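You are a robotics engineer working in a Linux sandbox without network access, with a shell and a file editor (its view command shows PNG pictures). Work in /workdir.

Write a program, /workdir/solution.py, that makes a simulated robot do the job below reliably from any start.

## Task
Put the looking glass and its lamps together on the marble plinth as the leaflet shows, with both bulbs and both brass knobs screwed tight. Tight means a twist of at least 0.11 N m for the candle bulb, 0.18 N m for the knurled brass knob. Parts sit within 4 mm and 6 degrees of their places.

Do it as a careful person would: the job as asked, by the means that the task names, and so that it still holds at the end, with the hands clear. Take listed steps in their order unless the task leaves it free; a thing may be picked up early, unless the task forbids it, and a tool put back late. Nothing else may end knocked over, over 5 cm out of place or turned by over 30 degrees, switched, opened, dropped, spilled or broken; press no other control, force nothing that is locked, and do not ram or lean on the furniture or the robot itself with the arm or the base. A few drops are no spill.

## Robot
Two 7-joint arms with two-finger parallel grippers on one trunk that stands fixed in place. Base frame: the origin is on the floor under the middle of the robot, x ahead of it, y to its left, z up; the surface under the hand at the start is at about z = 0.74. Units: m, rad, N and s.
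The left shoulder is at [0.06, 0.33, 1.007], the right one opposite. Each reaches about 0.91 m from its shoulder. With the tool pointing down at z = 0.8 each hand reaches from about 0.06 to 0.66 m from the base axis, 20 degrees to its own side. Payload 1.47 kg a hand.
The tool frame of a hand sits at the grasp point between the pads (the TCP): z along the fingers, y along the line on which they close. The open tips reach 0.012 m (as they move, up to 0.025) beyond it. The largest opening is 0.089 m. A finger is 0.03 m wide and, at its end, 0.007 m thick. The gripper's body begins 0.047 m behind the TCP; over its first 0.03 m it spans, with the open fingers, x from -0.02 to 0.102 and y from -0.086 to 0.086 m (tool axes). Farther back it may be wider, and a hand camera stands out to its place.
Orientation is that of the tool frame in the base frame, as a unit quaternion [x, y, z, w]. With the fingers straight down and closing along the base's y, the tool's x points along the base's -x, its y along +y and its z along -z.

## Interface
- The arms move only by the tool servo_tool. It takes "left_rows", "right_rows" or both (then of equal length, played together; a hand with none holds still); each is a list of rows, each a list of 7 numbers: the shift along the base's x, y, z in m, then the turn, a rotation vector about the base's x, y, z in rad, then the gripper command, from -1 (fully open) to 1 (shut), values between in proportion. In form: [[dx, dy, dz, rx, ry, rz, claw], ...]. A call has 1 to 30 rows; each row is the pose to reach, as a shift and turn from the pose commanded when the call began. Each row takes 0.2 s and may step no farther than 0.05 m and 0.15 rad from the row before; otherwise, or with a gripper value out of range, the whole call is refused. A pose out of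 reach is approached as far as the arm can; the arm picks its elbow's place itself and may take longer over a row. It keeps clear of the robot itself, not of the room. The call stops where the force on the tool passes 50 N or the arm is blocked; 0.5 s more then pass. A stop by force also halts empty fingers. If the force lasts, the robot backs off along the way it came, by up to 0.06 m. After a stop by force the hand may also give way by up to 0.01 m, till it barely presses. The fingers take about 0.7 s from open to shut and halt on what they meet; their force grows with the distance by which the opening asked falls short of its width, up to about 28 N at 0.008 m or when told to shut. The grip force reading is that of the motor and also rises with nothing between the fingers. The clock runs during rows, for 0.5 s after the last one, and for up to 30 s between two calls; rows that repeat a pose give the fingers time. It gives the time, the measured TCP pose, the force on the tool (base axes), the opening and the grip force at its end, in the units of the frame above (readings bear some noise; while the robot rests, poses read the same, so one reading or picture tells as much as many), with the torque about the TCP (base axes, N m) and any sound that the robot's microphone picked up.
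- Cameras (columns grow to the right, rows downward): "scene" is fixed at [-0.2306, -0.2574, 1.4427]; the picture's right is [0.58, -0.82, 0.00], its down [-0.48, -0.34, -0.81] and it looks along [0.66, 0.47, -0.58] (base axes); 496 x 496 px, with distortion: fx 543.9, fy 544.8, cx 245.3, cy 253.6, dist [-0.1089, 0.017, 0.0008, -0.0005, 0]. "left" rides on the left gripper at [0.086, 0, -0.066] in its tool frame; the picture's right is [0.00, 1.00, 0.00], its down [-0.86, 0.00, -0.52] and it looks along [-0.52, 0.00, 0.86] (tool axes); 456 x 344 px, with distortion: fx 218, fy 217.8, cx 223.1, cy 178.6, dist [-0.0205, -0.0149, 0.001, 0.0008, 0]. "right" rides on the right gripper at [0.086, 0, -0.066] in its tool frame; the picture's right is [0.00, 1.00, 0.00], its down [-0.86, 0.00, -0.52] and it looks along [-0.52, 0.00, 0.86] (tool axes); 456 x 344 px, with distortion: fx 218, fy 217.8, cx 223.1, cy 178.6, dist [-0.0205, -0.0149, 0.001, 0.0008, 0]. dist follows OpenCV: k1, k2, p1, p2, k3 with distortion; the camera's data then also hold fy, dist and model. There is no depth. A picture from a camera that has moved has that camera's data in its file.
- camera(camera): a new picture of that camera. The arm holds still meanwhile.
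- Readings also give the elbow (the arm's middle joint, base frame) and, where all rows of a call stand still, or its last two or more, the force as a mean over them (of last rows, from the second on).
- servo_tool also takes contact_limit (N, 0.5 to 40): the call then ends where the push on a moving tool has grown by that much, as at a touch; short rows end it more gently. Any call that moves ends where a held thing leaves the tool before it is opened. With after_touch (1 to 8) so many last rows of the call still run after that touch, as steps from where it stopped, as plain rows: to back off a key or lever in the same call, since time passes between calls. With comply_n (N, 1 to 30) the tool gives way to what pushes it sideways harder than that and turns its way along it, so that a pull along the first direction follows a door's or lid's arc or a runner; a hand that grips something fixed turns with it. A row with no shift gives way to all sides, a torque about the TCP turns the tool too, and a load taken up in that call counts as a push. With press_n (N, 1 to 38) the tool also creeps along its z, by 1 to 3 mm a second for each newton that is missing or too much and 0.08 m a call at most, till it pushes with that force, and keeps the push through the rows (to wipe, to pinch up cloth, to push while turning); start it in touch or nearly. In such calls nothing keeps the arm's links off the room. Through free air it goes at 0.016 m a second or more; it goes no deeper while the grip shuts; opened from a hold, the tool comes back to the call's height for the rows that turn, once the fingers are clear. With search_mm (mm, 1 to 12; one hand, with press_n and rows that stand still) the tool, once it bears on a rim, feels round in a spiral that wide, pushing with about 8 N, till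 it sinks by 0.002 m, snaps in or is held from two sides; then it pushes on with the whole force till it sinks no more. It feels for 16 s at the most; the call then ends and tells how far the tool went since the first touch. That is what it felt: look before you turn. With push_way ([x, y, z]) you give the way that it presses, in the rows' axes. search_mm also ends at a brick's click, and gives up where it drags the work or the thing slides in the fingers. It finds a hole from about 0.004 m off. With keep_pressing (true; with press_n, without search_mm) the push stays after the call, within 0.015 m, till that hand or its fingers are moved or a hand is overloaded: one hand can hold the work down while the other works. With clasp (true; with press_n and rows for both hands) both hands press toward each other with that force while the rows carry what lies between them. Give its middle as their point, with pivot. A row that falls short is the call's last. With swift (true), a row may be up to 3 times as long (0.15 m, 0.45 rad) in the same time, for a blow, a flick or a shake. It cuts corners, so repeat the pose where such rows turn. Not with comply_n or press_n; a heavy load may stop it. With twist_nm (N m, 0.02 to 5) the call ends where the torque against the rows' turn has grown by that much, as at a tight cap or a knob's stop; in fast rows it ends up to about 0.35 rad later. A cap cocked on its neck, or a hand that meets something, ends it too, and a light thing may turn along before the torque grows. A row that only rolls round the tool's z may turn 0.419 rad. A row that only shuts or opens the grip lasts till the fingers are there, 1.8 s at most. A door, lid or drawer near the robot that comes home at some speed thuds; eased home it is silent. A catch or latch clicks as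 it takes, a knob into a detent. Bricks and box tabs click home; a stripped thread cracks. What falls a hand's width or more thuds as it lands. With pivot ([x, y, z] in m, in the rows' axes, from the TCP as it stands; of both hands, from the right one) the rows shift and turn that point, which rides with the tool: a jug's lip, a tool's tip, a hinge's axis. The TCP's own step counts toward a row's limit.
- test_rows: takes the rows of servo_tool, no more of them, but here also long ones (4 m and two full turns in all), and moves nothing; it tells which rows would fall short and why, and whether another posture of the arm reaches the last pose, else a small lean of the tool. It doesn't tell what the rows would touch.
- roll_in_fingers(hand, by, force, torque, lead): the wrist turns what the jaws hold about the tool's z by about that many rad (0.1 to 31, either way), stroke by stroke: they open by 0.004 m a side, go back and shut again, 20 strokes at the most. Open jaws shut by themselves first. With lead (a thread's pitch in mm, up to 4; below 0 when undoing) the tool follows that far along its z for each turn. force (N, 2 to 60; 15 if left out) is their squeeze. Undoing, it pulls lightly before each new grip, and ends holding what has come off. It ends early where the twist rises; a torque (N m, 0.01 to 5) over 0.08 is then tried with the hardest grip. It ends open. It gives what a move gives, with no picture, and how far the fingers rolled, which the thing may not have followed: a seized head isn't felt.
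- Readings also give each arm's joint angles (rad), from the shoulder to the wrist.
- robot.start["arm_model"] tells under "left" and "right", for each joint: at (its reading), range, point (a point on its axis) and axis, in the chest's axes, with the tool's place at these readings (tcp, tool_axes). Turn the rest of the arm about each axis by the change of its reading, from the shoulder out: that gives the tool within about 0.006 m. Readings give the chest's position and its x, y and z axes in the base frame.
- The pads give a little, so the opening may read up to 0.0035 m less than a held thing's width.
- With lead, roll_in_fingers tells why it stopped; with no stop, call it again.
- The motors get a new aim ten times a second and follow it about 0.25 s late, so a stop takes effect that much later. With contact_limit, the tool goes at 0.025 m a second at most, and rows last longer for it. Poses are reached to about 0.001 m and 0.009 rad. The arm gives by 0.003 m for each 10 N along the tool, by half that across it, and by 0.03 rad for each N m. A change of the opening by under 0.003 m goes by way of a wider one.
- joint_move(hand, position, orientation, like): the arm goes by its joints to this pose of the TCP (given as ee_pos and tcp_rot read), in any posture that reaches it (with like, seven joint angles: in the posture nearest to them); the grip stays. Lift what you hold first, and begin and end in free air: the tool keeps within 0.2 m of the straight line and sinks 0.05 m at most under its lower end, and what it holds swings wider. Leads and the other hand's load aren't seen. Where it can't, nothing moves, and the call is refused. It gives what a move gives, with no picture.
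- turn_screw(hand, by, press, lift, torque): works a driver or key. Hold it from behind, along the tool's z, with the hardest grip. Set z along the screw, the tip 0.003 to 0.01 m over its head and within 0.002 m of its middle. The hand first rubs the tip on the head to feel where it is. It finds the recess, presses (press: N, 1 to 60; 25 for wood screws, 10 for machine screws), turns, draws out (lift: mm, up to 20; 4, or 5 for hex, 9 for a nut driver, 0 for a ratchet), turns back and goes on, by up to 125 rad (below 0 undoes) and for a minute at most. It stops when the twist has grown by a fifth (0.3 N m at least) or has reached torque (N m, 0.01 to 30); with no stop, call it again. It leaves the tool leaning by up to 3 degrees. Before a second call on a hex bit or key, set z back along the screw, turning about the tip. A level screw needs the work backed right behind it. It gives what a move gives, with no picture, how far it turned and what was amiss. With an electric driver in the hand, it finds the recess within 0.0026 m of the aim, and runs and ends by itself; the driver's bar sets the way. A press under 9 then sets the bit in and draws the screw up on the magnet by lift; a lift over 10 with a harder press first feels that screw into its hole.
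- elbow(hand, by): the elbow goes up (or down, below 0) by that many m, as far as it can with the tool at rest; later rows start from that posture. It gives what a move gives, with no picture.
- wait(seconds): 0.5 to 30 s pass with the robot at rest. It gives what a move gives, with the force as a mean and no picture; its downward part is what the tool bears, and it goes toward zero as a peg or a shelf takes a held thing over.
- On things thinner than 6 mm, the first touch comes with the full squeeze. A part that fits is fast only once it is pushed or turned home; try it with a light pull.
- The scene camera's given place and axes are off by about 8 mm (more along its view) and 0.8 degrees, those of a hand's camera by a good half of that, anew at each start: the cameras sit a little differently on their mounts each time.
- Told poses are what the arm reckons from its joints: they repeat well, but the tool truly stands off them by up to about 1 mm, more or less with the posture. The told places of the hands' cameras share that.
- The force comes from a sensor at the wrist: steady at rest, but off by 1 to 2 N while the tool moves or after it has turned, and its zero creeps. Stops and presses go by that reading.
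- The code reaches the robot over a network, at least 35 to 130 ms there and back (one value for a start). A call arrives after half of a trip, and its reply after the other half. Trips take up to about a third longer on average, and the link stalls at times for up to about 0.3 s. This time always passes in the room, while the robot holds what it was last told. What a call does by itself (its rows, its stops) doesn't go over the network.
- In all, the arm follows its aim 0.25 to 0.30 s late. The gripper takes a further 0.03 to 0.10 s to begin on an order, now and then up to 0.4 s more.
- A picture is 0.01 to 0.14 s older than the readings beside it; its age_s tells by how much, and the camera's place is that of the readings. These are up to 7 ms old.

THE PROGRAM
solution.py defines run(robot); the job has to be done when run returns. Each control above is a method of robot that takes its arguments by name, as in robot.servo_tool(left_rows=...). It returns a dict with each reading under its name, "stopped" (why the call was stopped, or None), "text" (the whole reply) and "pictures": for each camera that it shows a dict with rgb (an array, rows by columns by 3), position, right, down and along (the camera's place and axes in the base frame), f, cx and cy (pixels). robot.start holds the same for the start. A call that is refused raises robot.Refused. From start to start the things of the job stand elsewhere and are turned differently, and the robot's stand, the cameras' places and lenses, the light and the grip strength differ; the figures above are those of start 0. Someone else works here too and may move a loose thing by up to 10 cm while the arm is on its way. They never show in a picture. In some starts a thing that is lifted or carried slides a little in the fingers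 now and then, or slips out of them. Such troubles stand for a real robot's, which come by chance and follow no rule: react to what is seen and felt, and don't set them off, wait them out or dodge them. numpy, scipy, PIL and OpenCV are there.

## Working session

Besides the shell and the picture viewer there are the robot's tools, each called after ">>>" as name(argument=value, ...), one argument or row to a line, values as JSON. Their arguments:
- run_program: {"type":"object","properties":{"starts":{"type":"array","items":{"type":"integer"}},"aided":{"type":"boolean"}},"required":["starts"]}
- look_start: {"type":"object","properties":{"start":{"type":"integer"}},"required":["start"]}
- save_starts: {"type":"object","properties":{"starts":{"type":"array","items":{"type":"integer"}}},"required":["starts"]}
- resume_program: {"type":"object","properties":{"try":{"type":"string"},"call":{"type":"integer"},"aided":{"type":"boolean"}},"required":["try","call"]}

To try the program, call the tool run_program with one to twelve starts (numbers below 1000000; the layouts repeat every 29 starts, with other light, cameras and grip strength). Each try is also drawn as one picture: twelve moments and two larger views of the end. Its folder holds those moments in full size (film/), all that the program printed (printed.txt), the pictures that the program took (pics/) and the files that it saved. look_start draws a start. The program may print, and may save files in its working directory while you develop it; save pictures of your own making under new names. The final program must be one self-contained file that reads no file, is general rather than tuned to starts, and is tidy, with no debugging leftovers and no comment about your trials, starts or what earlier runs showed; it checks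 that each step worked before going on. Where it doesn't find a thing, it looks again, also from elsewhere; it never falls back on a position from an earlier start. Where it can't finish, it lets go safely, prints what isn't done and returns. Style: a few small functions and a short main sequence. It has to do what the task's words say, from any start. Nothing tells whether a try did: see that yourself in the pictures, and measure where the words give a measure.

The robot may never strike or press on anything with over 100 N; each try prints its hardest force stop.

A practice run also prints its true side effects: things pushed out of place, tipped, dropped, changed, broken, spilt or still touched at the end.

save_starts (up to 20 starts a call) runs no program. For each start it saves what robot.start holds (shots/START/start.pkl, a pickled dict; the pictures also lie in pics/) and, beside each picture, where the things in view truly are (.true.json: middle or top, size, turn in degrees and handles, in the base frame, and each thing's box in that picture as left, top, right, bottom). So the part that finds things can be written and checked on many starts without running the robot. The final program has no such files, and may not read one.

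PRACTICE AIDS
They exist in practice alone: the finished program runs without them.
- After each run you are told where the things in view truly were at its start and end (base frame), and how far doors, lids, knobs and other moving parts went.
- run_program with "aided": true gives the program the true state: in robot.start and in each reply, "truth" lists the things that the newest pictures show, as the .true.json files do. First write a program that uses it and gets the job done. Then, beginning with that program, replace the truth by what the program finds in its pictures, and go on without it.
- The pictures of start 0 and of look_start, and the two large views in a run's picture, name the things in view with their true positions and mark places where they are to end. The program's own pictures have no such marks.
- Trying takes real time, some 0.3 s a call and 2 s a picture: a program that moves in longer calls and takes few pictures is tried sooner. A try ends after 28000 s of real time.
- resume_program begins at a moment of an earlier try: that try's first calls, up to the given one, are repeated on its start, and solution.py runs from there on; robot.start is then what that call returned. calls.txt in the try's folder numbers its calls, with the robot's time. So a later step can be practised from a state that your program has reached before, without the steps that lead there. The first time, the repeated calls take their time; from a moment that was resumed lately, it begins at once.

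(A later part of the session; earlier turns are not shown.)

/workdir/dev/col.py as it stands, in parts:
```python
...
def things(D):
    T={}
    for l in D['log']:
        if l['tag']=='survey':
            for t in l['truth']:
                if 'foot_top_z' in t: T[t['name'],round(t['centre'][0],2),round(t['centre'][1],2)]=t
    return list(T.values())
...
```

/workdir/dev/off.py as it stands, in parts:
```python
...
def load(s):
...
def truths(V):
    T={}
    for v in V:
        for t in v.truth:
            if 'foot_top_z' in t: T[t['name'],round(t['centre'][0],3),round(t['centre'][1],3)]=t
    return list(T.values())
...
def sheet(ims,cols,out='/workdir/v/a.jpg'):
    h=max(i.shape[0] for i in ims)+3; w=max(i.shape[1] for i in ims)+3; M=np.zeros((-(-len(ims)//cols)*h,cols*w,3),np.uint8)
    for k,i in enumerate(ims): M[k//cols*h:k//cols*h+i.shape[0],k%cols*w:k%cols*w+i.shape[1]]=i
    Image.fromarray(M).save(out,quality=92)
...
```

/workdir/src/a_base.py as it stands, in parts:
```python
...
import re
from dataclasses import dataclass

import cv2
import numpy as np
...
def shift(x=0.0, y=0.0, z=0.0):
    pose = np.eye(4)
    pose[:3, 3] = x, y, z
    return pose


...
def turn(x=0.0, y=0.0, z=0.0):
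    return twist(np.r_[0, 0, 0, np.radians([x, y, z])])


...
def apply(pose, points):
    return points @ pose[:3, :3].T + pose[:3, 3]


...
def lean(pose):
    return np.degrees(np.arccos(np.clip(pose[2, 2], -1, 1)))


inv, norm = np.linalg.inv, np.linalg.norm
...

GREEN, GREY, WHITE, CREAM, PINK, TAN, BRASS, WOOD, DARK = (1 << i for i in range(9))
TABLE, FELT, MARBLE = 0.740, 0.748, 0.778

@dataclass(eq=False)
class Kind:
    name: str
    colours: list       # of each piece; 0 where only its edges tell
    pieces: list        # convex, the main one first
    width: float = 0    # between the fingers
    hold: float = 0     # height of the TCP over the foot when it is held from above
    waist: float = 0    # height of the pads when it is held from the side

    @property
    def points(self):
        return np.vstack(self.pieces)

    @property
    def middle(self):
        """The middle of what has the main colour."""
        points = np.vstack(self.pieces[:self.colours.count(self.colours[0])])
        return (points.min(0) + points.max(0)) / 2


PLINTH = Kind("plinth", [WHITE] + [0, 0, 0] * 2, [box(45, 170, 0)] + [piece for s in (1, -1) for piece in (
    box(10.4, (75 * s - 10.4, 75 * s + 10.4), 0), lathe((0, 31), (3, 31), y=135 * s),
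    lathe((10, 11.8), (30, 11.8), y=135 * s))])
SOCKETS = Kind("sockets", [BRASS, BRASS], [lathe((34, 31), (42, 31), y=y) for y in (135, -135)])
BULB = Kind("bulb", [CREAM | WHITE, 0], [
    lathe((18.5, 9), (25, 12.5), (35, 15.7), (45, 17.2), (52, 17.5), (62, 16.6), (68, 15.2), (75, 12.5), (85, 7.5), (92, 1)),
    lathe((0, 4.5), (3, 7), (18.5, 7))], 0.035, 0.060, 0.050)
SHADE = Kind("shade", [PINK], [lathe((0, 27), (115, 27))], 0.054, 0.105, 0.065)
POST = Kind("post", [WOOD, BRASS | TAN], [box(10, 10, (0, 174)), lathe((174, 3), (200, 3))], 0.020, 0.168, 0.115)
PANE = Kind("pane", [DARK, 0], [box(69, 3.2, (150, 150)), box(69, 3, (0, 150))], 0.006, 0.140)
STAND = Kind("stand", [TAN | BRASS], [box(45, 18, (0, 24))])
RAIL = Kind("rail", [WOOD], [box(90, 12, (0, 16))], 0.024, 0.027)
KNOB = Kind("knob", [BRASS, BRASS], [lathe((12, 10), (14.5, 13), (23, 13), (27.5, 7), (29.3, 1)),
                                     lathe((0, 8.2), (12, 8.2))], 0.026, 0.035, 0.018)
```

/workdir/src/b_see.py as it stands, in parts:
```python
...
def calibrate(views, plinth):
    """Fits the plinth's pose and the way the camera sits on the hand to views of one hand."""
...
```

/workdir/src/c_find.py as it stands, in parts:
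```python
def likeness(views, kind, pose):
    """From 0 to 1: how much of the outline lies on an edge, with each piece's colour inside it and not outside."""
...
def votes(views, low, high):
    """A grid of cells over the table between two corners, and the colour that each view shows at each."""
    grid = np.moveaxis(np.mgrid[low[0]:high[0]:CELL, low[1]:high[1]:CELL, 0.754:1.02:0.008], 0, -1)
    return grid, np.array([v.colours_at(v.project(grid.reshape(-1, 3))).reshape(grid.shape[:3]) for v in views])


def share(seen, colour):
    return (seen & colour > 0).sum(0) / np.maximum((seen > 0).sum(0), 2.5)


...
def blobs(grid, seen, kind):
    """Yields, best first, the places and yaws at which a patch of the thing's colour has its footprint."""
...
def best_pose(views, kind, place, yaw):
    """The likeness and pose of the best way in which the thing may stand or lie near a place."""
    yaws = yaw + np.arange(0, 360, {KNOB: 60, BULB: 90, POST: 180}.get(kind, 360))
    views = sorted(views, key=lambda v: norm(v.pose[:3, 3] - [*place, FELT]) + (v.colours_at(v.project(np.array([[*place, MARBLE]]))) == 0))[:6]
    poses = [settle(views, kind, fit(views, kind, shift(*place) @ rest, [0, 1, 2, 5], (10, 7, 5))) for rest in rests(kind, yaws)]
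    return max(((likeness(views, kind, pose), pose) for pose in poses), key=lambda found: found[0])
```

```bash
cd /workdir && cat src/b_see.py src/c_find.py
```

```text
def hand_pieces(opening):
    """The fingers, knuckles, body and camera of a hand, in its tool frame."""
    half = opening * 500
    tip = 25 - 13 * (half / 44.5) ** 3
    finger = np.r_[box(15, (half, half + 7), (tip, tip)), box(15, (half, half + 14), (tip - 46, tip - 8))]
    knuckle = np.r_[box(15, (half, half + 20), (tip - 42, tip - 42)), box(20, (0, half + 45), (-80, -47))]
    return [finger, finger * [1, -1, 1], knuckle, knuckle * [1, -1, 1],
            box(40, 55, (-280, -80)), box((-70, -40), 20, (-150, -100)), box((40, 105), 20, (-100, -47))]


# ---------------------------------------------------------------- seeing

# Colours with their log(red / green) and log(blue / green), against white.
COLOURS, TINTS = map(np.array, zip(
    (GREEN, (-0.175, -0.03)), (GREY, (-0.05, 0.06)), (WHITE, (0, 0)), (CREAM, (0, -0.06)), (CREAM, (0.02, -0.12)),
    (PINK, (0.06, 0.02)), (PINK, (0.16, -0.02)), (TAN, (0.12, -0.22)), (TAN, (0.19, -0.33)), (BRASS, (0.04, -0.25)),
    (BRASS, (0.12, -0.45)), (BRASS, (0.2, -0.8)), (WOOD, (0.26, -0.16)), (WOOD, (0.37, -0.36))))


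def nearest_tint(tints):
    return (tints @ TINTS.T - (TINTS ** 2).sum(1) / 2).argmax(-1)


def white_point(tints):
    """A camera's colour cast: roughly from the felt, then from felt, table and marble together."""
    white = np.median(tints[tints[:, 0] < np.percentile(tints[:, 0], 12)], 0) - TINTS[0]
    for _ in range(6):
        index = nearest_tint(tints - white)
        white = np.mean([np.median(tints[index == i], 0) - TINTS[i] for i in range(3) if (index == i).any()], 0)
    return white


class View:
    """A picture of a hand camera, with the colour of each pixel (0 where the fingers hide it)."""

    def __init__(self, arm, picture):
        self.arm, self.tool = arm, arm.pose
        self.lens = np.array([picture["f"], picture["fy"]]), np.array([picture["cx"], picture["cy"]]), picture["dist"]
        rgb = picture["rgb"].astype(np.float32)
        self.image = np.sqrt(cv2.GaussianBlur(rgb, (0, 0), 0.6))
        logs = np.log(cv2.GaussianBlur(rgb, (0, 0), 1) + 4)
        tints = logs[..., ::2] - logs[..., 1:2]
        if arm.white is None:
            arm.white = white_point(tints[logs[..., 1] > 3.6])
        dark = logs.max(2) < np.median(logs[..., 1]) - 0.1
        self.colours = (COLOURS[nearest_tint(tints - arm.white)] + DARK * dark).astype(np.uint16)
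        for piece in hand_pieces(arm.opening)[:4]:
            hull = cv2.convexHull(self.project(apply(self.tool, piece)).astype(np.int32))
            cv2.polylines(cv2.fillConvexPoly(self.colours, hull, 0), [hull], True, 0, 5)
        self.colours[[0, -1]] = self.colours[:, [0, -1]] = 0

    @property
    def pose(self):
        return self.tool @ self.arm.mount

    def project(self, points):
        focal, centre, (k1, k2, p1, p2, _) = self.lens
        local = apply(inv(self.pose), points)
        x, y = local[:, :2].T / np.maximum(local[:, 2], 0.005)
        r = np.minimum(x * x + y * y, 2.6)
        bend = 1 + k1 * r + k2 * r * r + np.clip(2 * p1 * y + 2 * p2 * x, -0.1, 0.1)
        return np.c_[x * bend + p2 * r, y * bend + p1 * r] * focal + centre

    def colours_at(self, pixels):
        at = np.clip(pixels + 0.5, 0, np.array(self.colours.shape[::-1]) - 1).astype(int)
        return self.colours[at[..., 1], at[..., 0]]


def outline(view, kind, pose):
    """Points along a thing's outline in a view: their places, pixels, outward normals and pieces."""
    found = []
    for i, piece in enumerate(kind.pieces):
        corners = apply(pose, piece)
        pixels = view.project(corners)
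        ring = cv2.convexHull(pixels.astype(np.float32), returnPoints=False)[:, 0]
        ring = np.r_[ring, ring[0]]
        sides = np.diff(pixels[ring], axis=0)
        ends = np.r_[0, np.cumsum(norm(sides, axis=1))]
        at = np.linspace(0, ends[-1], int(np.clip(ends[-1] / 2, 8, 150)) + 2)[1:-1]
        along = sides[np.searchsorted(ends, at) - 1]
        found.append((np.stack([np.interp(at, ends, c) for c in corners[ring].T], 1),
                      along[:, ::-1] * [1, -1] / (norm(along, axis=1)[:, None] + 1e-9), np.full(len(at), i)))
    points, normals, pieces = map(np.concatenate, zip(*found))
    pixels, main = view.project(points), pieces == 0
    keep = main | (kind is PLINTH) | ((pixels @ normals[main].T - (pixels * normals)[main].sum(1)).max(1) > 1)
    return points[keep], pixels[keep], normals[keep], pieces[keep]


def edges(view, kind, pose, reach):
    """Looks across the outline for the edge: places, pixels per metre of shift, misses in pixels, weights."""
    points, pixels, normals, pieces = outline(view, kind, pose)
    steps = np.arange(-reach - 2, reach + 2.1, 0.5)
    across = (pixels[:, None] + normals[:, None] * steps[:, None]).astype(np.float32)
    colours, wanted = view.colours_at(across), np.array(kind.colours)[pieces, None]
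    own = colours & wanted > 0
    slope = norm(np.gradient(cv2.remap(view.image, across, None, cv2.INTER_CUBIC), axis=1), axis=2)
    peak = (slope >= np.roll(slope, 1, 1)) & (slope >= np.roll(slope, -1, 1))
    suits = np.where(wanted > 0, (0.2 + own[:, :-8]) * (1.3 - own[:, 8:]), 1)
    merit = (slope * peak * np.exp(-(steps / reach) ** 2))[:, 4:-4] * suits
    best = merit.argmax(1) + 4
    before, top, after = (slope[np.arange(len(best)), best + i] for i in (-1, 0, 1))
    misses = steps[best] + np.clip((after - before) / (8 * top - 4 * before - 4 * after + 1e-6), -0.25, 0.25)
    rates = np.stack([((view.project(points + d) - pixels) * normals).sum(1) * 1e4 for d in np.eye(3) / 1e4], 1)
    return points, rates, misses, np.clip(merit.max(1) / 0.4, 0.01, 1) * (colours > 0).all(1)


def solve(rows, misses, weights, scale, damping):
    """Least squares that gives little weight to outliers."""
    step = np.zeros(rows.shape[1])
    for spread in (3 * scale, 2 * scale, scale, scale):
        weighted = rows.T * (weights / (1 + ((rows @ step - misses) / spread) ** 2))
        step = np.linalg.solve(weighted @ rows + np.diag(damping), weighted @ misses)
    return step


DAMPING = np.array([3e4, 3e4, 3e4, 30, 30, 30])
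SLIDE, FREE = [0, 1, 5], [0, 1, 2, 3, 4, 5]


def fit(views, kind, pose, axes, reaches=(8, 6, 4, 3, 2, 2)):
    """Moves a pose along some of its own six axes until the outline lies on the edges in the views."""
    for reach in reaches:
        points, rates, misses, weights = map(np.concatenate, zip(*[edges(v, kind, pose, reach) for v in views]))
        rates = rates @ pose[:3, :3]
        rows = np.c_[rates, np.cross(apply(inv(pose), points), rates)]
        pose = pose @ twist(solve(rows[:, axes], misses, weights, reach / 4, DAMPING[axes]) @ np.eye(6)[axes])
    return pose


def calibrate(views, plinth):
    """Fits the plinth's pose and the way the camera sits on the hand to views of one hand."""
    for reach in (12, 10, 8, 6, 4, 3, 2, 2, 2):
        found = []
        for view in views:
            points, rates, misses, weights = edges(view, PLINTH, plinth, reach)
            own, camera = (np.c_[rates @ p[:3, :3], np.cross(points - p[:3, 3], rates) @ p[:3, :3]] for p in (plinth, view.pose))
            found.append((np.c_[own[:, SLIDE], -camera], misses, weights))
        step = solve(*map(np.concatenate, zip(*found)), reach / 4, DAMPING[SLIDE + FREE])
        plinth = plinth @ twist([*step[:2], 0, 0, 0, step[2]])
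        views[0].arm.mount = views[0].arm.mount @ twist(step[3:])
    return plinth


def likeness(views, kind, pose):
    """From 0 to 1: how much of the outline lies on an edge, with each piece's colour inside it and not outside."""
    sharp, bounded, pieces = [], [], []
    for view in views:
        _, rates, misses, weights = edges(view, kind, pose, 4)
        _, pixels, normals, piece = outline(view, kind, pose)
        slack = 0.7 + norm(rates, axis=1) / 2000
        inner, outer = (view.colours_at(pixels + normals * k * slack[:, None]) & np.array(kind.colours)[piece] > 0 for k in (-1.7, 3.5))
        seen = weights > 0
        sharp += list((np.minimum(2 * weights, 1) * np.exp(-(misses / slack) ** 2))[seen])
        bounded += list((inner & ~outer)[seen])
        pieces += list(piece[seen])
    shares = np.bincount(pieces + [9], bounded + [0]) / (np.bincount(pieces + [9]) + 2)
    return sum(sharp) / (len(sharp) + 5) * min(1, shares[0] / 0.7) * (min(1, shares[1] / 0.3) if kind is POST else 1)


CELL = 0.006


def votes(views, low, high):
    """A grid of cells over the table between two corners, and the colour that each view shows at each."""
    grid = np.moveaxis(np.mgrid[low[0]:high[0]:CELL, low[1]:high[1]:CELL, 0.754:1.02:0.008], 0, -1)
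    return grid, np.array([v.colours_at(v.project(grid.reshape(-1, 3))).reshape(grid.shape[:3]) for v in views])


def share(seen, colour):
    return (seen & colour > 0).sum(0) / np.maximum((seen > 0).sum(0), 2.5)


def rests(kind, yaws):
    """The ways in which a thing may stand or lie, its middle over the origin."""
    ways = [turn(z=yaw) for yaw in ([0] if kind in (BULB, SHADE, KNOB) else yaws)]
    if kind in (BULB, SHADE, POST, KNOB):
        ways += [turn(z=yaw) @ turn(y=90) for yaw in yaws]
    if kind is KNOB:
        ways.append(DOWN)
    floor = (TABLE + FELT) / 2
    return [shift(*-apply(way, kind.middle)[:2], floor - apply(way, kind.points)[:, 2].min()) @ way for way in ways]


def blobs(grid, seen, kind):
    """Yields, best first, the places and yaws at which a patch of the thing's colour has its footprint."""
    best, yaws = np.zeros((2, *grid.shape[:2]))
    own = share(seen, kind.colours[0])
    for yaw in range(0, 180, 9):
        for rest in rests(kind, [yaw]):
            body = apply(rest, kind.pieces[0])
            levels = abs(grid[0, 0, :, 2] - body[:, 2].mean()) < 0.005 + np.ptp(body[:, 2]) / 4
            inside = np.zeros((71, 71))
            for piece in kind.pieces[:kind.colours.count(kind.colours[0])]:
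                cv2.fillConvexPoly(inside, cv2.convexHull((apply(rest, piece)[:, :2] / CELL + 35.5).astype(np.int32)), 1)
            around = cv2.dilate(inside, np.ones((7, 7))) - cv2.dilate(inside, np.ones((3, 3)))
            match = cv2.filter2D(own[..., levels].mean(2), -1, (inside / inside.sum() - around / around.sum()).T)
            yaws[match > best] = yaw
            best = np.maximum(best, match)
    while best.max() > 0.2:
        at = np.unravel_index(best.argmax(), best.shape)
        yield grid[at][0, :2], yaws[at]
        best[norm(grid[..., 0, :2] - grid[at][0, :2], axis=2) < 0.035] = 0


def settle(views, kind, pose):
    """Fits a pose freely; a thing that is then nearly upright on the table or the felt stands there truly upright."""
    pose = fit(views, kind, pose, FREE, (6, 4, 3, 2))
    floor = min((TABLE, FELT), key=lambda z: abs(z - pose[2, 3]))
    if lean(pose) < (25 if kind in (KNOB, RAIL) else 5) and abs(floor - pose[2, 3]) < 0.006:
        pose = fit(views, kind, shift(*apply(pose, kind.middle)[:2], floor) @ turn(z=heading(pose[:, 0])), SLIDE, (4, 3, 2, 2))
    return pose


def best_pose(views, kind, place, yaw):
    """The likeness and pose of the best way in which the thing may stand or lie near a place."""
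    yaws = yaw + np.arange(0, 360, {KNOB: 60, BULB: 90, POST: 180}.get(kind, 360))
    views = sorted(views, key=lambda v: norm(v.pose[:3, 3] - [*place, FELT]) + (v.colours_at(v.project(np.array([[*place, MARBLE]]))) == 0))[:6]
    poses = [settle(views, kind, fit(views, kind, shift(*place) @ rest, [0, 1, 2, 5], (10, 7, 5))) for rest in rests(kind, yaws)]
    return max(((likeness(views, kind, pose), pose) for pose in poses), key=lambda found: found[0])
```

```bash
cd /workdir && cat dev/lib1.py dev/off.py dev/t3.py dev/collect.py; ls runs | tail -40
```

```text
import numpy as np, cv2, pickle, time
from scipy.spatial.transform import Rotation as Rot
np.set_printoptions(precision=4,suppress=True,linewidth=200)
def rot(axis, deg): return Rot.from_euler(axis, deg, degrees=True).as_matrix()
NAT = np.diag([1., -1., -1.])
def pose(p, R=np.eye(3)):
    T=np.eye(4); T[:3,:3]=R; T[:3,3]=p; return T
def rv(R): return Rot.from_matrix(R).as_rotvec()
def Rv(w): return cv2.Rodrigues(np.asarray(w,float))[0]
class Kin:
    def __init__(s, start, h):
        m=start['arm_model'][h]; c=np.array(start['chest position'])
        s.q0=np.array(m['at']); s.lim=np.array(m['range']); s.pt=np.array(m['point'])+c
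        s.ax=np.array(m['axis']); s.ax/=np.linalg.norm(s.ax,axis=1)[:,None]
        s.T0=pose(np.array(m['tcp'])+c, Rot.from_matrix(np.array(m['tool_axes']).T).as_matrix())
    def fk(s,q):
        R=np.eye(3); t=np.zeros(3); A=[];P=[]
        for a,p,d in zip(s.ax,s.pt,q-s.q0):
            A.append(R@a); P.append(R@p+t)
            Q=Rv(a*d); t=t+R@(p-Q@p); R=R@Q
        T=pose(t,R)@s.T0; A=np.array(A)
        return T, np.vstack([np.cross(A,T[:3,3]-P).T,A.T]), np.array(P)
    def ik(s,T,q=None):
        d=T[:3,3]-0.24*T[:3,2]-s.pt[0]
        if q is None: q=np.array([np.arctan2(d[1],d[0])*s.ax[0,2],0,0,1.9,0,1.2,0])
        q=q.copy()
        F=s.fk(q); q[6]+=rv(T[:3,:3]@F[0][:3,:3].T)@F[1][3:,6]
        for i in range(60):
            F,J,_=s.fk(q); e=np.r_[T[:3,3]-F[:3,3],0.3*rv(T[:3,:3]@F[:3,:3].T)]
            if np.linalg.norm(e)<2e-4: break
            J[3:]*=0.3; J[:,2]=0
            dq=J.T@np.linalg.solve(J@J.T+1e-4*np.eye(6),e); q+=dq/max(1,abs(dq).max()/0.4)
            q[6]=(q[6]+np.pi)%(2*np.pi)-np.pi; q[:6]=np.clip(q[:6],*s.lim[:6].T)
        return q, np.linalg.norm(e)
class Arm:
    def __init__(s, robot, h):
        s.r=robot; s.h=h; s.last=robot.start; s.claw=-1.
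        st=robot.start if 'arm_model' in robot.start else pickle.load(open('/workdir/shots/0/start.pkl','rb'))
        s.k=Kin(st,h)
        if s.last[h+'_finger_force']>2: s.claw=1.
        s.aim=s.T
    @property
    def T(s): return pose(s.last[s.h+'_ee_pos'], Rot.from_quat(s.last[s.h+'_tcp_rot']).as_matrix())
    @property
    def q(s): return np.array(s.last[s.h+'_joint angles'])
    def call(s,name,**kw):
        s.last=getattr(s.r,name)(**kw); return s.last
    def say(s,tag=''):
        l=s.last;h=s.h
        extra=[x for x in l['text'].split('\n') if not x.startswith(('t:','left_','right_','chest','stopped')) and 'joints allow' not in x]
        print(tag,h,'t',l['t'],'p',l[h+'_ee_pos'],'F',l[h+'_force'],'M',l[h+'_moment'],'w',l[h+'_gripper_width'],'ff',l[h+'_finger_force'],'q',np.round(s.q,2),'err',s.err(),str(l['stopped'])[:75],extra)
    def jump(s,T,q=None):
        if q is None: q,e=s.k.ik(T)
        s.call('joint_move',hand=s.h,position=T[:3,3].tolist(),orientation=Rot.from_matrix(T[:3,:3]).as_quat().tolist(),like=list(map(float,q))); s.aim=T
    def rows(s,Ts,step=0.045,turn=0.14):
        A=s.aim; out=[]
        for B in Ts:
            d=B[:3,3]-A[:3,3]; w=rv(B[:3,:3]@A[:3,:3].T)
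            n=int(max(np.linalg.norm(d)/step,np.linalg.norm(w)/turn))+1
            out+=[pose(A[:3,3]+d*f,Rv(w*f)@A[:3,:3]) for f in np.arange(1,n+1)/n]; A=B
        return out
    def go(s,*Ts,step=0.045,turn=0.14,**kw):
        P=s.rows(Ts,step,turn)
        for i in range(0,len(P),30):
            T0=s.aim; Q=P[i:i+30]
            s.call('servo_tool',**{s.h+'_rows':[[*map(float,np.r_[B[:3,3]-T0[:3,3],rv(B[:3,:3]@T0[:3,:3].T)]),s.claw] for B in Q]},**kw)
            s.aim=Q[-1]
            if s.last['stopped']:
                import re
                m=re.search(r'row (\d+)',s.last['stopped'])
                if m and "row's line" in s.last['stopped']:
                    k=int(m[1]); B=Q[k-1]; A=([T0]+Q)[k-1]; d=B[:3,3]-A[:3,3]; f=(s.T[:3,3]-A[:3,3])@d/(d@d+1e-12)
                    s.aim=pose(A[:3,3]+f*d,Rv(rv(B[:3,:3]@A[:3,:3].T)*np.clip(f,0,1))@A[:3,:3])
                else: s.aim=s.T
                break
    def err(s): return (np.r_[s.T[:3,3]-s.aim[:3,3],rv(s.T[:3,:3]@s.aim[:3,:3].T)]*1000).round(1)
    def still(s,n=1,**kw):
        s.call('servo_tool',**{s.h+'_rows':[[0.]*6+[s.claw]]*n},**kw)
    def grip(s,w):
        s.claw=float(np.clip(1-2*w/0.0889,-1,1)); s.still()
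    def shot(s): return s.r.camera(camera=s.h)
def up(T,d): return pose([0,0,d])@T
def quiet():
    import sys; sys.stdout=open('log.txt','w',buffering=1)
import sys,glob,pickle,time,types
import numpy as np
np.set_printoptions(precision=3,suppress=True,linewidth=200)
exec(compile(''.join(open(f).read() for f in sorted(glob.glob('/workdir/src/*.py'))),'src','exec'))
from PIL import Image
MOUNT0=shift(0.0863,0,-0.066)@turn(y=-31.13)@turn(z=90)
def load(s):
    D=pickle.load(open(f'/workdir/runs/017_start{s}/survey.pkl' if isinstance(s,int) else s,'rb'))
    A={h:types.SimpleNamespace(side=h,mount=MOUNT0.copy(),white=None) for h in('left','right')}; V=[]
    for h in A:
        S=[l for l in D['log'] if l['hand']==h and l['tag']=='survey']
        if S: l=S[4+(h=='right')]; a=A[h]; a.pose=l['T']; a.opening=l['w']; View(a,l['pic'])
    for l in D['log']:
        a=A[l['hand']]; a.pose=l['T']; a.opening=l['w']; v=View(a,l['pic']); v.rgb=l['pic']['rgb']; v.tag=l['tag']; v.truth=l['truth']; V.append(v)
    return A,V
def truths(V):
    T={}
    for v in V:
        for t in v.truth:
            if 'foot_top_z' in t: T[t['name'],round(t['centre'][0],3),round(t['centre'][1],3)]=t
    return list(T.values())
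PAL=np.array([(0,110,0),(90,90,160),(200,200,200),(255,255,200),(255,100,255),(200,160,100),(255,220,0),(200,50,0),(0,255,255),(0,0,0)],np.uint8)
def sheet(ims,cols,out='/workdir/v/a.jpg'):
    h=max(i.shape[0] for i in ims)+3; w=max(i.shape[1] for i in ims)+3; M=np.zeros((-(-len(ims)//cols)*h,cols*w,3),np.uint8)
    for k,i in enumerate(ims): M[k//cols*h:k//cols*h+i.shape[0],k%cols*w:k%cols*w+i.shape[1]]=i
    Image.fromarray(M).save(out,quality=92)
def crop(v,kind,pose,size=300,img=None,pad=1.3,dots=True):
    _,px,_,_=outline(v,kind,pose)[:4]; c=(px.min(0)+px.max(0))/2; k=size/(np.ptp(px,axis=0).max()*pad+6); M=np.array([[k,0,size/2-k*c[0]],[0,k,size/2-k*c[1]]])
    im=cv2.warpAffine(((v.rgb/255.)**.7*255).astype(np.uint8) if img is None else img,M,(size,size),flags=cv2.INTER_CUBIC)
    for p in (px@M[:,:2].T+M[:,2])[:9999*dots]: cv2.circle(im,tuple((p*16).astype(int)),12,(0,255,255),-1,cv2.LINE_AA,4)
    return im
from off import *
KINDS=[BULB,SHADE,POST,PANE,RAIL,KNOB]
def mid(kind,pose):
    P=np.vstack(kind.pieces); return apply(pose,(P.min(0)+P.max(0))/2)
for s in map(int,sys.argv[1:]):
    A,V=load(s); T=truths(V); b=[t for t in T if 'board' in t['name']][0]['centre']; t0=time.time()
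    S=[v for v in V if v.tag=='survey']; L=[v for v in S if v.arm.side=='left']
    xy,yaw=next(blobs(*votes(L,(.15,-.2),(.9,.7)),SOCKETS)); o=[f'{s} plinth {(xy-b[:2]-[.06,0])*1000} {yaw}']
    p=calibrate([v for v in V if v.arm.side=='left' and v.tag in('plinth','survey')],shift(*xy,MARBLE)@turn(z=yaw))
    calibrate([v for v in V if v.arm.side=='right' and v.tag in('plinth','survey')],p)
    g,sh=votes(S,(.15,-.5),(.9,.7))
    for k in KINDS:
        o.append('|'+k.name)
        for xy,yaw in itertools.islice(blobs(g,sh,STAND if k is PANE else k),4):
            sc,pose=best_pose(S,k,xy,yaw); c=mid(k,pose); t=min((t for t in T if t['name'].endswith(k.name)),key=lambda t:norm(t['centre']-c)); e=norm(t['centre']-c)*1000
            o.append(f"{sc:.2f}:{e:.0f}mm,{lean(pose):.0f}/{t['tilt']}" if e<15 else f'({sc:.2f})')
    print(*o,f'{time.time()-t0:.0f}s',flush=True)
def run(robot):
    quiet(); t0=time.time()
    L,R=Arm(robot,'left'),Arm(robot,'right')
    log=[]; things={}
    def shot(a,p,yaw,tilt,tag):
        T=P(p,yaw,tilt)
        try: a.jump(T)
        except robot.Refused as e: print('refused',p,yaw,tilt,e); return
        a.say(tag); a.call('wait',seconds=0.5)
        c=a.shot(); log.append(dict(tag=tag,hand=a.h,pic=c['pictures'][a.h],T=a.T,q=a.q,w=a.last[a.h+'_gripper_width'],truth=c.get('truth')))
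        for t in c['truth']:
            if 'foot_top_z' in t: things[t['name'],round(t['centre'][0],3),round(t['centre'][1],3)]=t
    def park(a):
        try: a.jump(P([0.42,0.5 if a is L else -0.5,1.08]))
        except robot.Refused as e: print('park refused',e); return False
        a.say('park'); return True
    ok=park(R); park(L); ok or park(R)
    for p in [(0.42,0.52),(0.60,0.5),(0.60,0.32),(0.60,0.14),(0.42,0.1),(0.42,0.3)]: shot(L,[*p,1.06],0,25 if p[0]>.5 else 15,'survey')
    c=np.array([t for t in things.values() if 'plinth' in t['name']][0]['centre'][:2])
    def az(a,p): d=np.array(p[:2])-a.k.pt[0,:2]; return np.degrees(np.arctan2(d[1],d[0]))
    for s in (1,-1):
        p=c+[0,0.1*s]
        for y in (-135,-45,45,135): shot(L,[*p,0.90],az(L,p)+y*s,0,'plinth')
    L.go(up(L.aim,.13)); park(L)
    for p in [(0.42,-0.33),(0.60,-0.32),(0.60,-0.16),(0.60,0.0),(0.42,-0.15),(0.42,0.03)]: shot(R,[*p,1.06],0,25 if p[0]>.5 else 15,'survey')
    p=c+[-0.03,-0.17]
    for y in (-135,-45,45,135): shot(R,[*p,0.92],az(R,p)+y,0,'plinth')
    todo=[t for t in things.values() if any(n in t['name'] for n in('bulb','shade','knob','rail','post','pane'))]
    for a in (R,L):
        for t in todo:
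            p=np.array(t['centre'][:2])
            if (np.linalg.norm(p-L.k.pt[0,:2])<0.66)!=(a is L): continue
            a.go(up(a.aim,.05))
            for y in (-60,60): shot(a,[*p,0.98 if 'pane' in t['name'] else 0.93],az(a,p)+y,0,t['name'])
        a.go(up(a.aim,.1)); park(a)
    pickle.dump(dict(log=log,start={k:v for k,v in robot.start.items() if k!='pictures'}),open('survey.pkl','wb')); print('real',t0,time.time()-t0)
003_start0
004_start0
004_start3
005_start0
005_start3
006_start0
007_start0
008_start0
009_start0
010_start0
011_start0
012_start0
013_start0
014_start0
015_start0
016_start0
017_start0
017_start1
017_start10
017_start11
017_start2
017_start3
017_start4
017_start5
017_start6
017_start7
017_start8
017_start9
018_start3
019_start3
020_start3
```

```bash
cd /workdir && cat > dev/t9.py <<'E'
from off import *
A,V=load(5)
S=[v for v in V if v.tag=='survey']
ims=[cv2.resize(((v.rgb/255.)**.8*255).astype(np.uint8),None,fx=.85,fy=.85)[::-1,::-1] for v in S]
sheet(ims,4)
E
cd dev && python t9.py; cat exp_common.py; python - <<'E'
import pickle
d=pickle.load(open('/workdir/shots/0/start.pkl','rb'))
print(d['arm_model']['left'])
E
```

```text
def P(p,yaw=0,tilt=0): return pose(p,rot('z',yaw)@rot('y',-tilt)@NAT)
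LOG=[]
def snap(a,tag=''):
    c=a.shot(); LOG.append(dict(tag=tag,hand=a.h,pic=c['pictures'][a.h],T=a.T,q=a.q,w=a.last[a.h+'_gripper_width'],truth=c.get('truth')))
    pickle.dump(dict(log=LOG),open('survey.pkl','wb')); return c.get('truth')
def true(a,name,near):
    T=[t for t in snap(a,name) if name in t['name']]
    t=min(T,key=lambda t:np.linalg.norm(np.array(t['centre'][:2])-near[:2])); print('  truth',t); return t
def pick(a,name,near,dz,yaw,w):
    a.go(P([*near,0.98],yaw)); a.go(P([*near,0.92],yaw)); t=true(a,name,near); xy=t['centre'][:2]; z=t['foot_top_z'][0]+dz
    a.grip(w); a.go(P([*xy,0.92],yaw),P([*xy,z+0.02],yaw)); a.go(P([*xy,z],yaw),step=0.01); a.grip(0); a.say('picked'); a.go(P([*xy,z+0.13],yaw)); a.say('lifted')
{'at': [-1.62176, -0.3002, 0.4667, 1.97432, 0.13456, 1.4385, 1.95075], 'range': [[-3.05433, 3.05433], [-2.02458, 2.05949], [-3.05433, 3.05433], [-0.05236, 3.15905], [-3.05433, 3.05433], [-1.65806, 3.10669], [-3.05433, 3.05433]], 'point': [[0.06, 0.33, 0.0], [0.06, 0.33, 0.0], [0.0644, 0.2435, 0.2799], [0.0857, 0.2894, 0.2938], [0.225, 0.6103, 0.3246], [0.225, 0.6103, 0.3246], [0.2531, 0.6809, 0.2276]], 'axis': [[0.0, 0.0, -1.0], [-0.9987, -0.051, 0.0], [-0.0151, 0.2952, -0.9553], [-0.9138, 0.3838, 0.133], [-0.3674, -0.9206, 0.1322], [-0.9288, 0.3707, 0.0], [0.0001, 0.0003, 1.0]], 'slides': [False, False, False, False, False, False, False], 'tcp': [0.2531, 0.6808, 0.0778], 'tool_axes': [[-1.0, -0.0002, 0.0001], [-0.0002, 1.0, -0.0003], [-0.0001, -0.0003, -1.0]]}
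```

View /workdir/v/a.jpg

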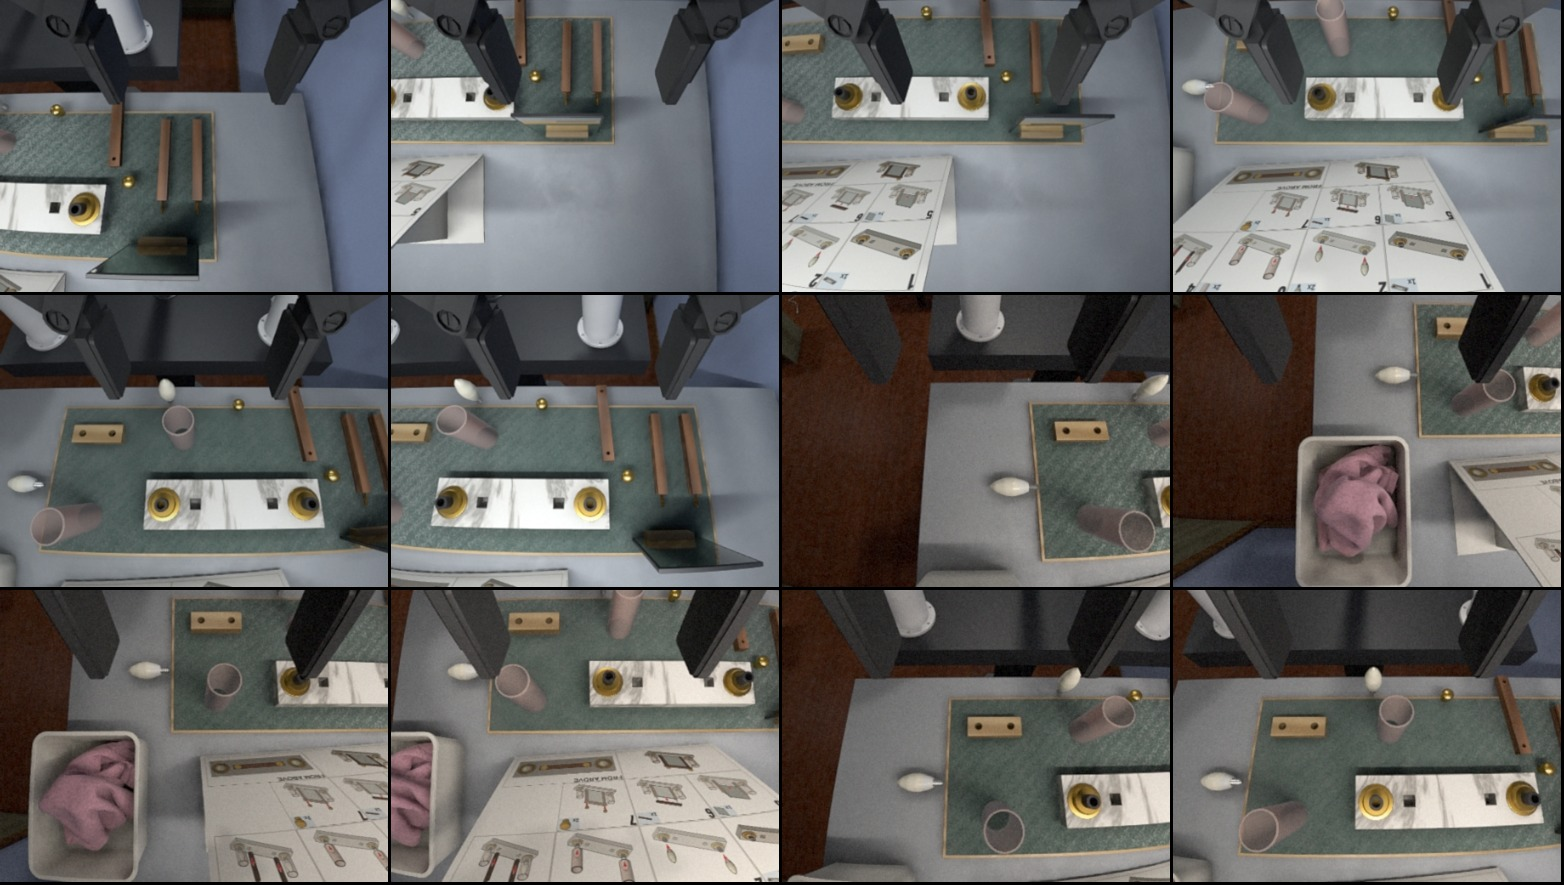

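View /workdir/start0/pics/000_scene.png

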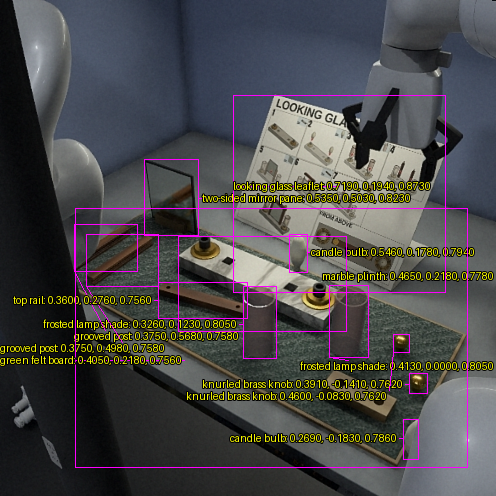

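```bash
cd /workdir && python - <<'E'
import re
s=open('src/c_find.py').read()
s=s.replace('''def share(seen, colour):
    return (seen & colour > 0).sum(0) / np.maximum((seen > 0).sum(0), 2.5)
''','''def share(seen, colour):
    """From 0 to 1 for each cell: how well the views agree that it has this colour."""
    return np.clip((seen & colour > 0).sum(0) / np.maximum((seen > 0).sum(0), 2.4) * 2.5 - 1.1, 0, 1)
''')
s=s.replace('''    own = share(seen, kind.colours[0])
''','''    own = ndimage.white_tophat(share(seen, kind.colours[0]), (14, 14, 1))
''')
s+='''

@dataclass(eq=False)
class Part:
    kind: Kind
    pose: np.ndarray
    score: float = 1

    @property
    def place(self):
        return apply(self.pose, self.kind.middle)[:2]

    @property
    def cloud(self):
        return apply(self.pose, self.kind.cloud)


def find_parts(views, grid, seen, kinds, known):
    """The parts of these kinds that the views show on a grid, likeliest first, clear of the known things."""
    found, parts = [], []
    for kind in kinds:
        for place, yaw in itertools.islice(blobs(grid, seen, STAND if kind is PANE else kind), 8):
            parts.append(best_part(views, kind, place, yaw))
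    for part in sorted(parts, key=lambda p: -p.score * (2 if p.kind is POST else 1)):
        if part.score > 0.25 and all(norm(other.cloud[:, :2] - part.place, axis=1).min() > 0.007 for other in known + found):
            found.append(part)
    return found
'''
s=s.replace('def best_pose(views, kind, place, yaw):\n    """The likeness and pose of the best way','def best_part(views, kind, place, yaw):\n    """The likeliest way')
s=s.replace("return max(((likeness(views, kind, pose), pose) for pose in poses), key=lambda found: found[0])","return max((Part(kind, pose, likeness(views, kind, pose)) for pose in poses), key=lambda part: part.score)")
open('src/c_find.py','w').write(s)
s=open('src/a_base.py').read()
s=s.replace("from dataclasses import dataclass\n","from dataclasses import dataclass\nfrom functools import cache, cached_property\n")
s=s.replace("from scipy.spatial.transform","from scipy.spatial import ConvexHull\nfrom scipy.spatial.transform")
s=s.replace('''GREEN, GREY, WHITE''','''def distance(faces, points):
    """How far points are, at least, from a convex body; below 0 inside it."""
    return (points @ faces[:, :3].T + faces[:, 3]).max(1)


def faces_of(piece):
    return np.unique(ConvexHull(np.r_[piece, piece - [0, 0, 1e-4]]).equations.round(5), axis=0)


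GREEN, GREY, WHITE''',1)
s=s.replace('''    @property
    def middle(self):''','''    @cached_property
    def cloud(self):
        """Points all over its surface."""
        spans = [np.linspace(a, b, int((b - a) / 0.007) + 2) for a, b in zip(self.points.min(0), self.points.max(0))]
        points = np.array(list(itertools.product(*spans)))
        depth = -np.min([distance(faces_of(piece), points) for piece in self.pieces], 0)
        return np.r_[points[abs(depth - 0.002) < 0.003], self.points[::3]]

    @cached_property
    def middle(self):''')
open('src/a_base.py','w').write(s)
E
cat > dev/t3.py <<'E'
from off import *
KINDS=[BULB,SHADE,POST,PANE,RAIL,KNOB]
def mid(kind,pose):
    P=np.vstack(kind.pieces); return apply(pose,(P.min(0)+P.max(0))/2)
for s in map(int,sys.argv[1:]):
    A,V=load(s); T=truths(V); b=[t for t in T if 'board' in t['name']][0]['centre']; t0=time.time()
    S=[v for v in V if v.tag=='survey']; L=[v for v in S if v.arm.side=='left']
    xy,yaw=next(blobs(*votes(L,(.15,-.2),(.9,.7)),SOCKETS)); o=[f'{s} plinth {((xy-b[:2]-[.06,0])*1000).round()} {yaw}']
    p=calibrate([v for v in V if v.arm.side=='left' and v.tag in('plinth','survey')],shift(*xy,MARBLE)@turn(z=yaw))
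    calibrate([v for v in V if v.arm.side=='right' and v.tag in('plinth','survey')],p)
    pickle.dump((p,{h:a.mount for h,a in A.items()}),open(f'/workdir/v/cal{s}.pkl','wb'))
    g,sh=votes(S,(.15,-.5),(.9,.7))
    F=find_parts(S,g,sh,KINDS,[Part(PLINTH,p)])
    for k in KINDS:
        o.append('|'+k.name)
        for f in F:
            if f.kind is not k: continue
            sc,pose=f.score,f.pose; c=mid(k,pose); t=min((t for t in T if t['name'].endswith(k.name)),key=lambda t:norm(t['centre']-c)); e=norm(t['centre']-c)*1000
            o.append(f"{sc:.2f}:{e:.0f}mm,{lean(pose):.0f}/{t['tilt']}" if e<15 else f'({sc:.2f} {c.round(2)})')
    print(*o,f'{time.time()-t0:.0f}s',flush=True)
E
cd dev; export OMP_NUM_THREADS=1 OPENBLAS_NUM_THREADS=1; (python t3.py 0 1 2 3 4 5 >/tmp/a & python t3.py 6 7 8 9 10 11 >/tmp/b; wait; cat /tmp/a /tmp/b)
```

```text
0 plinth [-3. -4.] 0.0 |bulb 0.74:1mm,0/0 0.55:1mm,0/0 |shade 0.71:1mm,0/0 0.61:1mm,0/0 |post 0.84:2mm,90/90 0.82:2mm,90/90 |pane 0.41:1mm,0/0 |rail 0.71:1mm,0/0 |knob 0.55:1mm,0/0 0.51:1mm,0/0 15s
1 plinth [-5. -6.] 0.0 |bulb 0.77:1mm,0/0 0.73:1mm,0/0 |shade 0.66:1mm,0/0 0.39:1mm,0/0 |post 0.76:2mm,91/90 0.68:3mm,90/90 |pane 0.30:1mm,0/0 |rail (0.66 [ 0.23 -0.29  0.76]) 0.62:1mm,0/0 (0.52 [ 0.23 -0.39  0.76]) |knob 0.69:1mm,68/73 0.44:5mm,81/0 17s
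2 plinth [  1. -12.] 0.0 |bulb 0.71:1mm,0/0 0.57:1mm,0/0 |shade 0.63:1mm,0/0 0.51:1mm,0/0 |post 0.71:2mm,90/90 0.66:1mm,90/90 |pane 0.28:1mm,0/0 |rail (0.71 [ 0.23 -0.29  0.76]) 0.64:1mm,0/0 (0.63 [ 0.23 -0.39  0.75]) |knob 0.58:1mm,0/0 0.47:6mm,85/0 16s
3 plinth [ 3. -2.] 0.0 |bulb 0.60:1mm,0/0 0.50:15mm,76/95 (0.28 [0.78 0.08 0.77]) |shade 0.67:1mm,89/90 0.56:1mm,0/0 |post 0.76:3mm,92/90 0.72:1mm,90/90 |pane 0.61:1mm,0/0 |rail 0.69:0mm,0/0 |knob 0.52:5mm,173/0 0.50:5mm,177/0 17s
4 plinth [ -5. -12.] 0.0 |bulb 0.73:0mm,0/0 0.68:0mm,0/0 |shade 0.73:1mm,0/0 0.71:1mm,0/0 (0.26 [ 0.26 -0.11  0.76]) (0.25 [ 0.28 -0.15  0.77]) |post 0.70:1mm,90/90 0.67:1mm,90/90 |pane 0.30:1mm,0/0 |rail (0.80 [ 0.24 -0.3   0.76]) 0.67:1mm,0/0 |knob 0.68:1mm,0/0 0.55:1mm,0/0 16s
5 plinth [ 1. -2.] 0.0 |bulb 0.67:2mm,102/95 0.62:2mm,0/0 |shade 0.61:1mm,0/0 0.54:1mm,0/0 |post 0.76:2mm,90/90 0.71:2mm,90/90 |pane 0.32:1mm,0/0 |rail (0.77 [ 0.22 -0.26  0.74]) 0.72:2mm,0/0 (0.63 [ 0.22 -0.39  0.73]) (0.61 [ 0.23 -0.12  0.76]) |knob 0.59:10mm,155/0 0.57:1mm,0/0 15s
6 plinth [-9.  2.] 0.0 |bulb 0.77:1mm,0/0 0.72:1mm,74/78 |shade 0.71:1mm,88/90 0.69:1mm,0/0 (0.28 [0.23 0.02 0.76]) |post 0.79:2mm,90/90 0.77:3mm,90/90 |pane 0.34:1mm,0/0 |rail 0.73:1mm,0/0 |knob 0.67:1mm,108/111 0.53:6mm,55/0 14s
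7 plinth [-9. -6.] 0.0 |bulb 0.68:1mm,0/0 0.65:0mm,0/0 |shade 0.73:1mm,0/0 0.58:1mm,0/0 |post 0.69:2mm,90/90 0.63:1mm,90/90 |pane 0.30:1mm,0/0 |rail 0.69:1mm,0/0 |knob 0.62:1mm,0/0 0.30:1mm,0/0 16s
8 plinth [ 1. -6.] 0.0 |bulb 0.60:0mm,0/0 0.52:0mm,0/0 |shade 0.64:1mm,0/0 0.40:1mm,0/0 |post 0.67:2mm,90/90 0.60:2mm,90/90 |pane 0.31:1mm,0/0 |rail (0.76 [ 0.24 -0.3   0.76]) 0.71:1mm,0/0 (0.59 [ 0.23 -0.4   0.75]) |knob 0.57:1mm,0/0 0.53:1mm,0/0 15s
9 plinth [-9. -4.] 0.0 |bulb 0.72:0mm,0/0 0.60:1mm,0/0 |shade 0.76:1mm,90/90 0.76:1mm,0/0 |post 0.82:1mm,90/90 0.73:2mm,90/90 |pane 0.39:1mm,0/0 |rail 0.75:1mm,0/0 |knob 0.68:1mm,0/0 0.63:1mm,0/0 17s
10 plinth [-3. -6.] 0.0 |bulb 0.79:1mm,0/0 0.63:0mm,0/0 |shade 0.74:1mm,0/0 0.68:1mm,0/0 |post 0.68:2mm,91/90 0.65:1mm,90/90 |pane 0.29:1mm,0/0 |rail 0.63:1mm,0/0 |knob 0.67:1mm,0/0 0.58:1mm,0/0 15s
11 plinth [ 1. -2.] 0.0 |bulb 0.65:1mm,0/0 0.61:1mm,0/0 |shade 0.62:1mm,0/0 0.61:1mm,0/0 |post 0.73:1mm,90/90 |pane 0.43:1mm,0/0 |rail (0.75 [ 0.22 -0.34  0.74]) 0.73:1mm,0/0 (0.62 [ 0.23 -0.2   0.75]) |knob 0.59:8mm,160/0 0.53:1mm,0/0 15s
```

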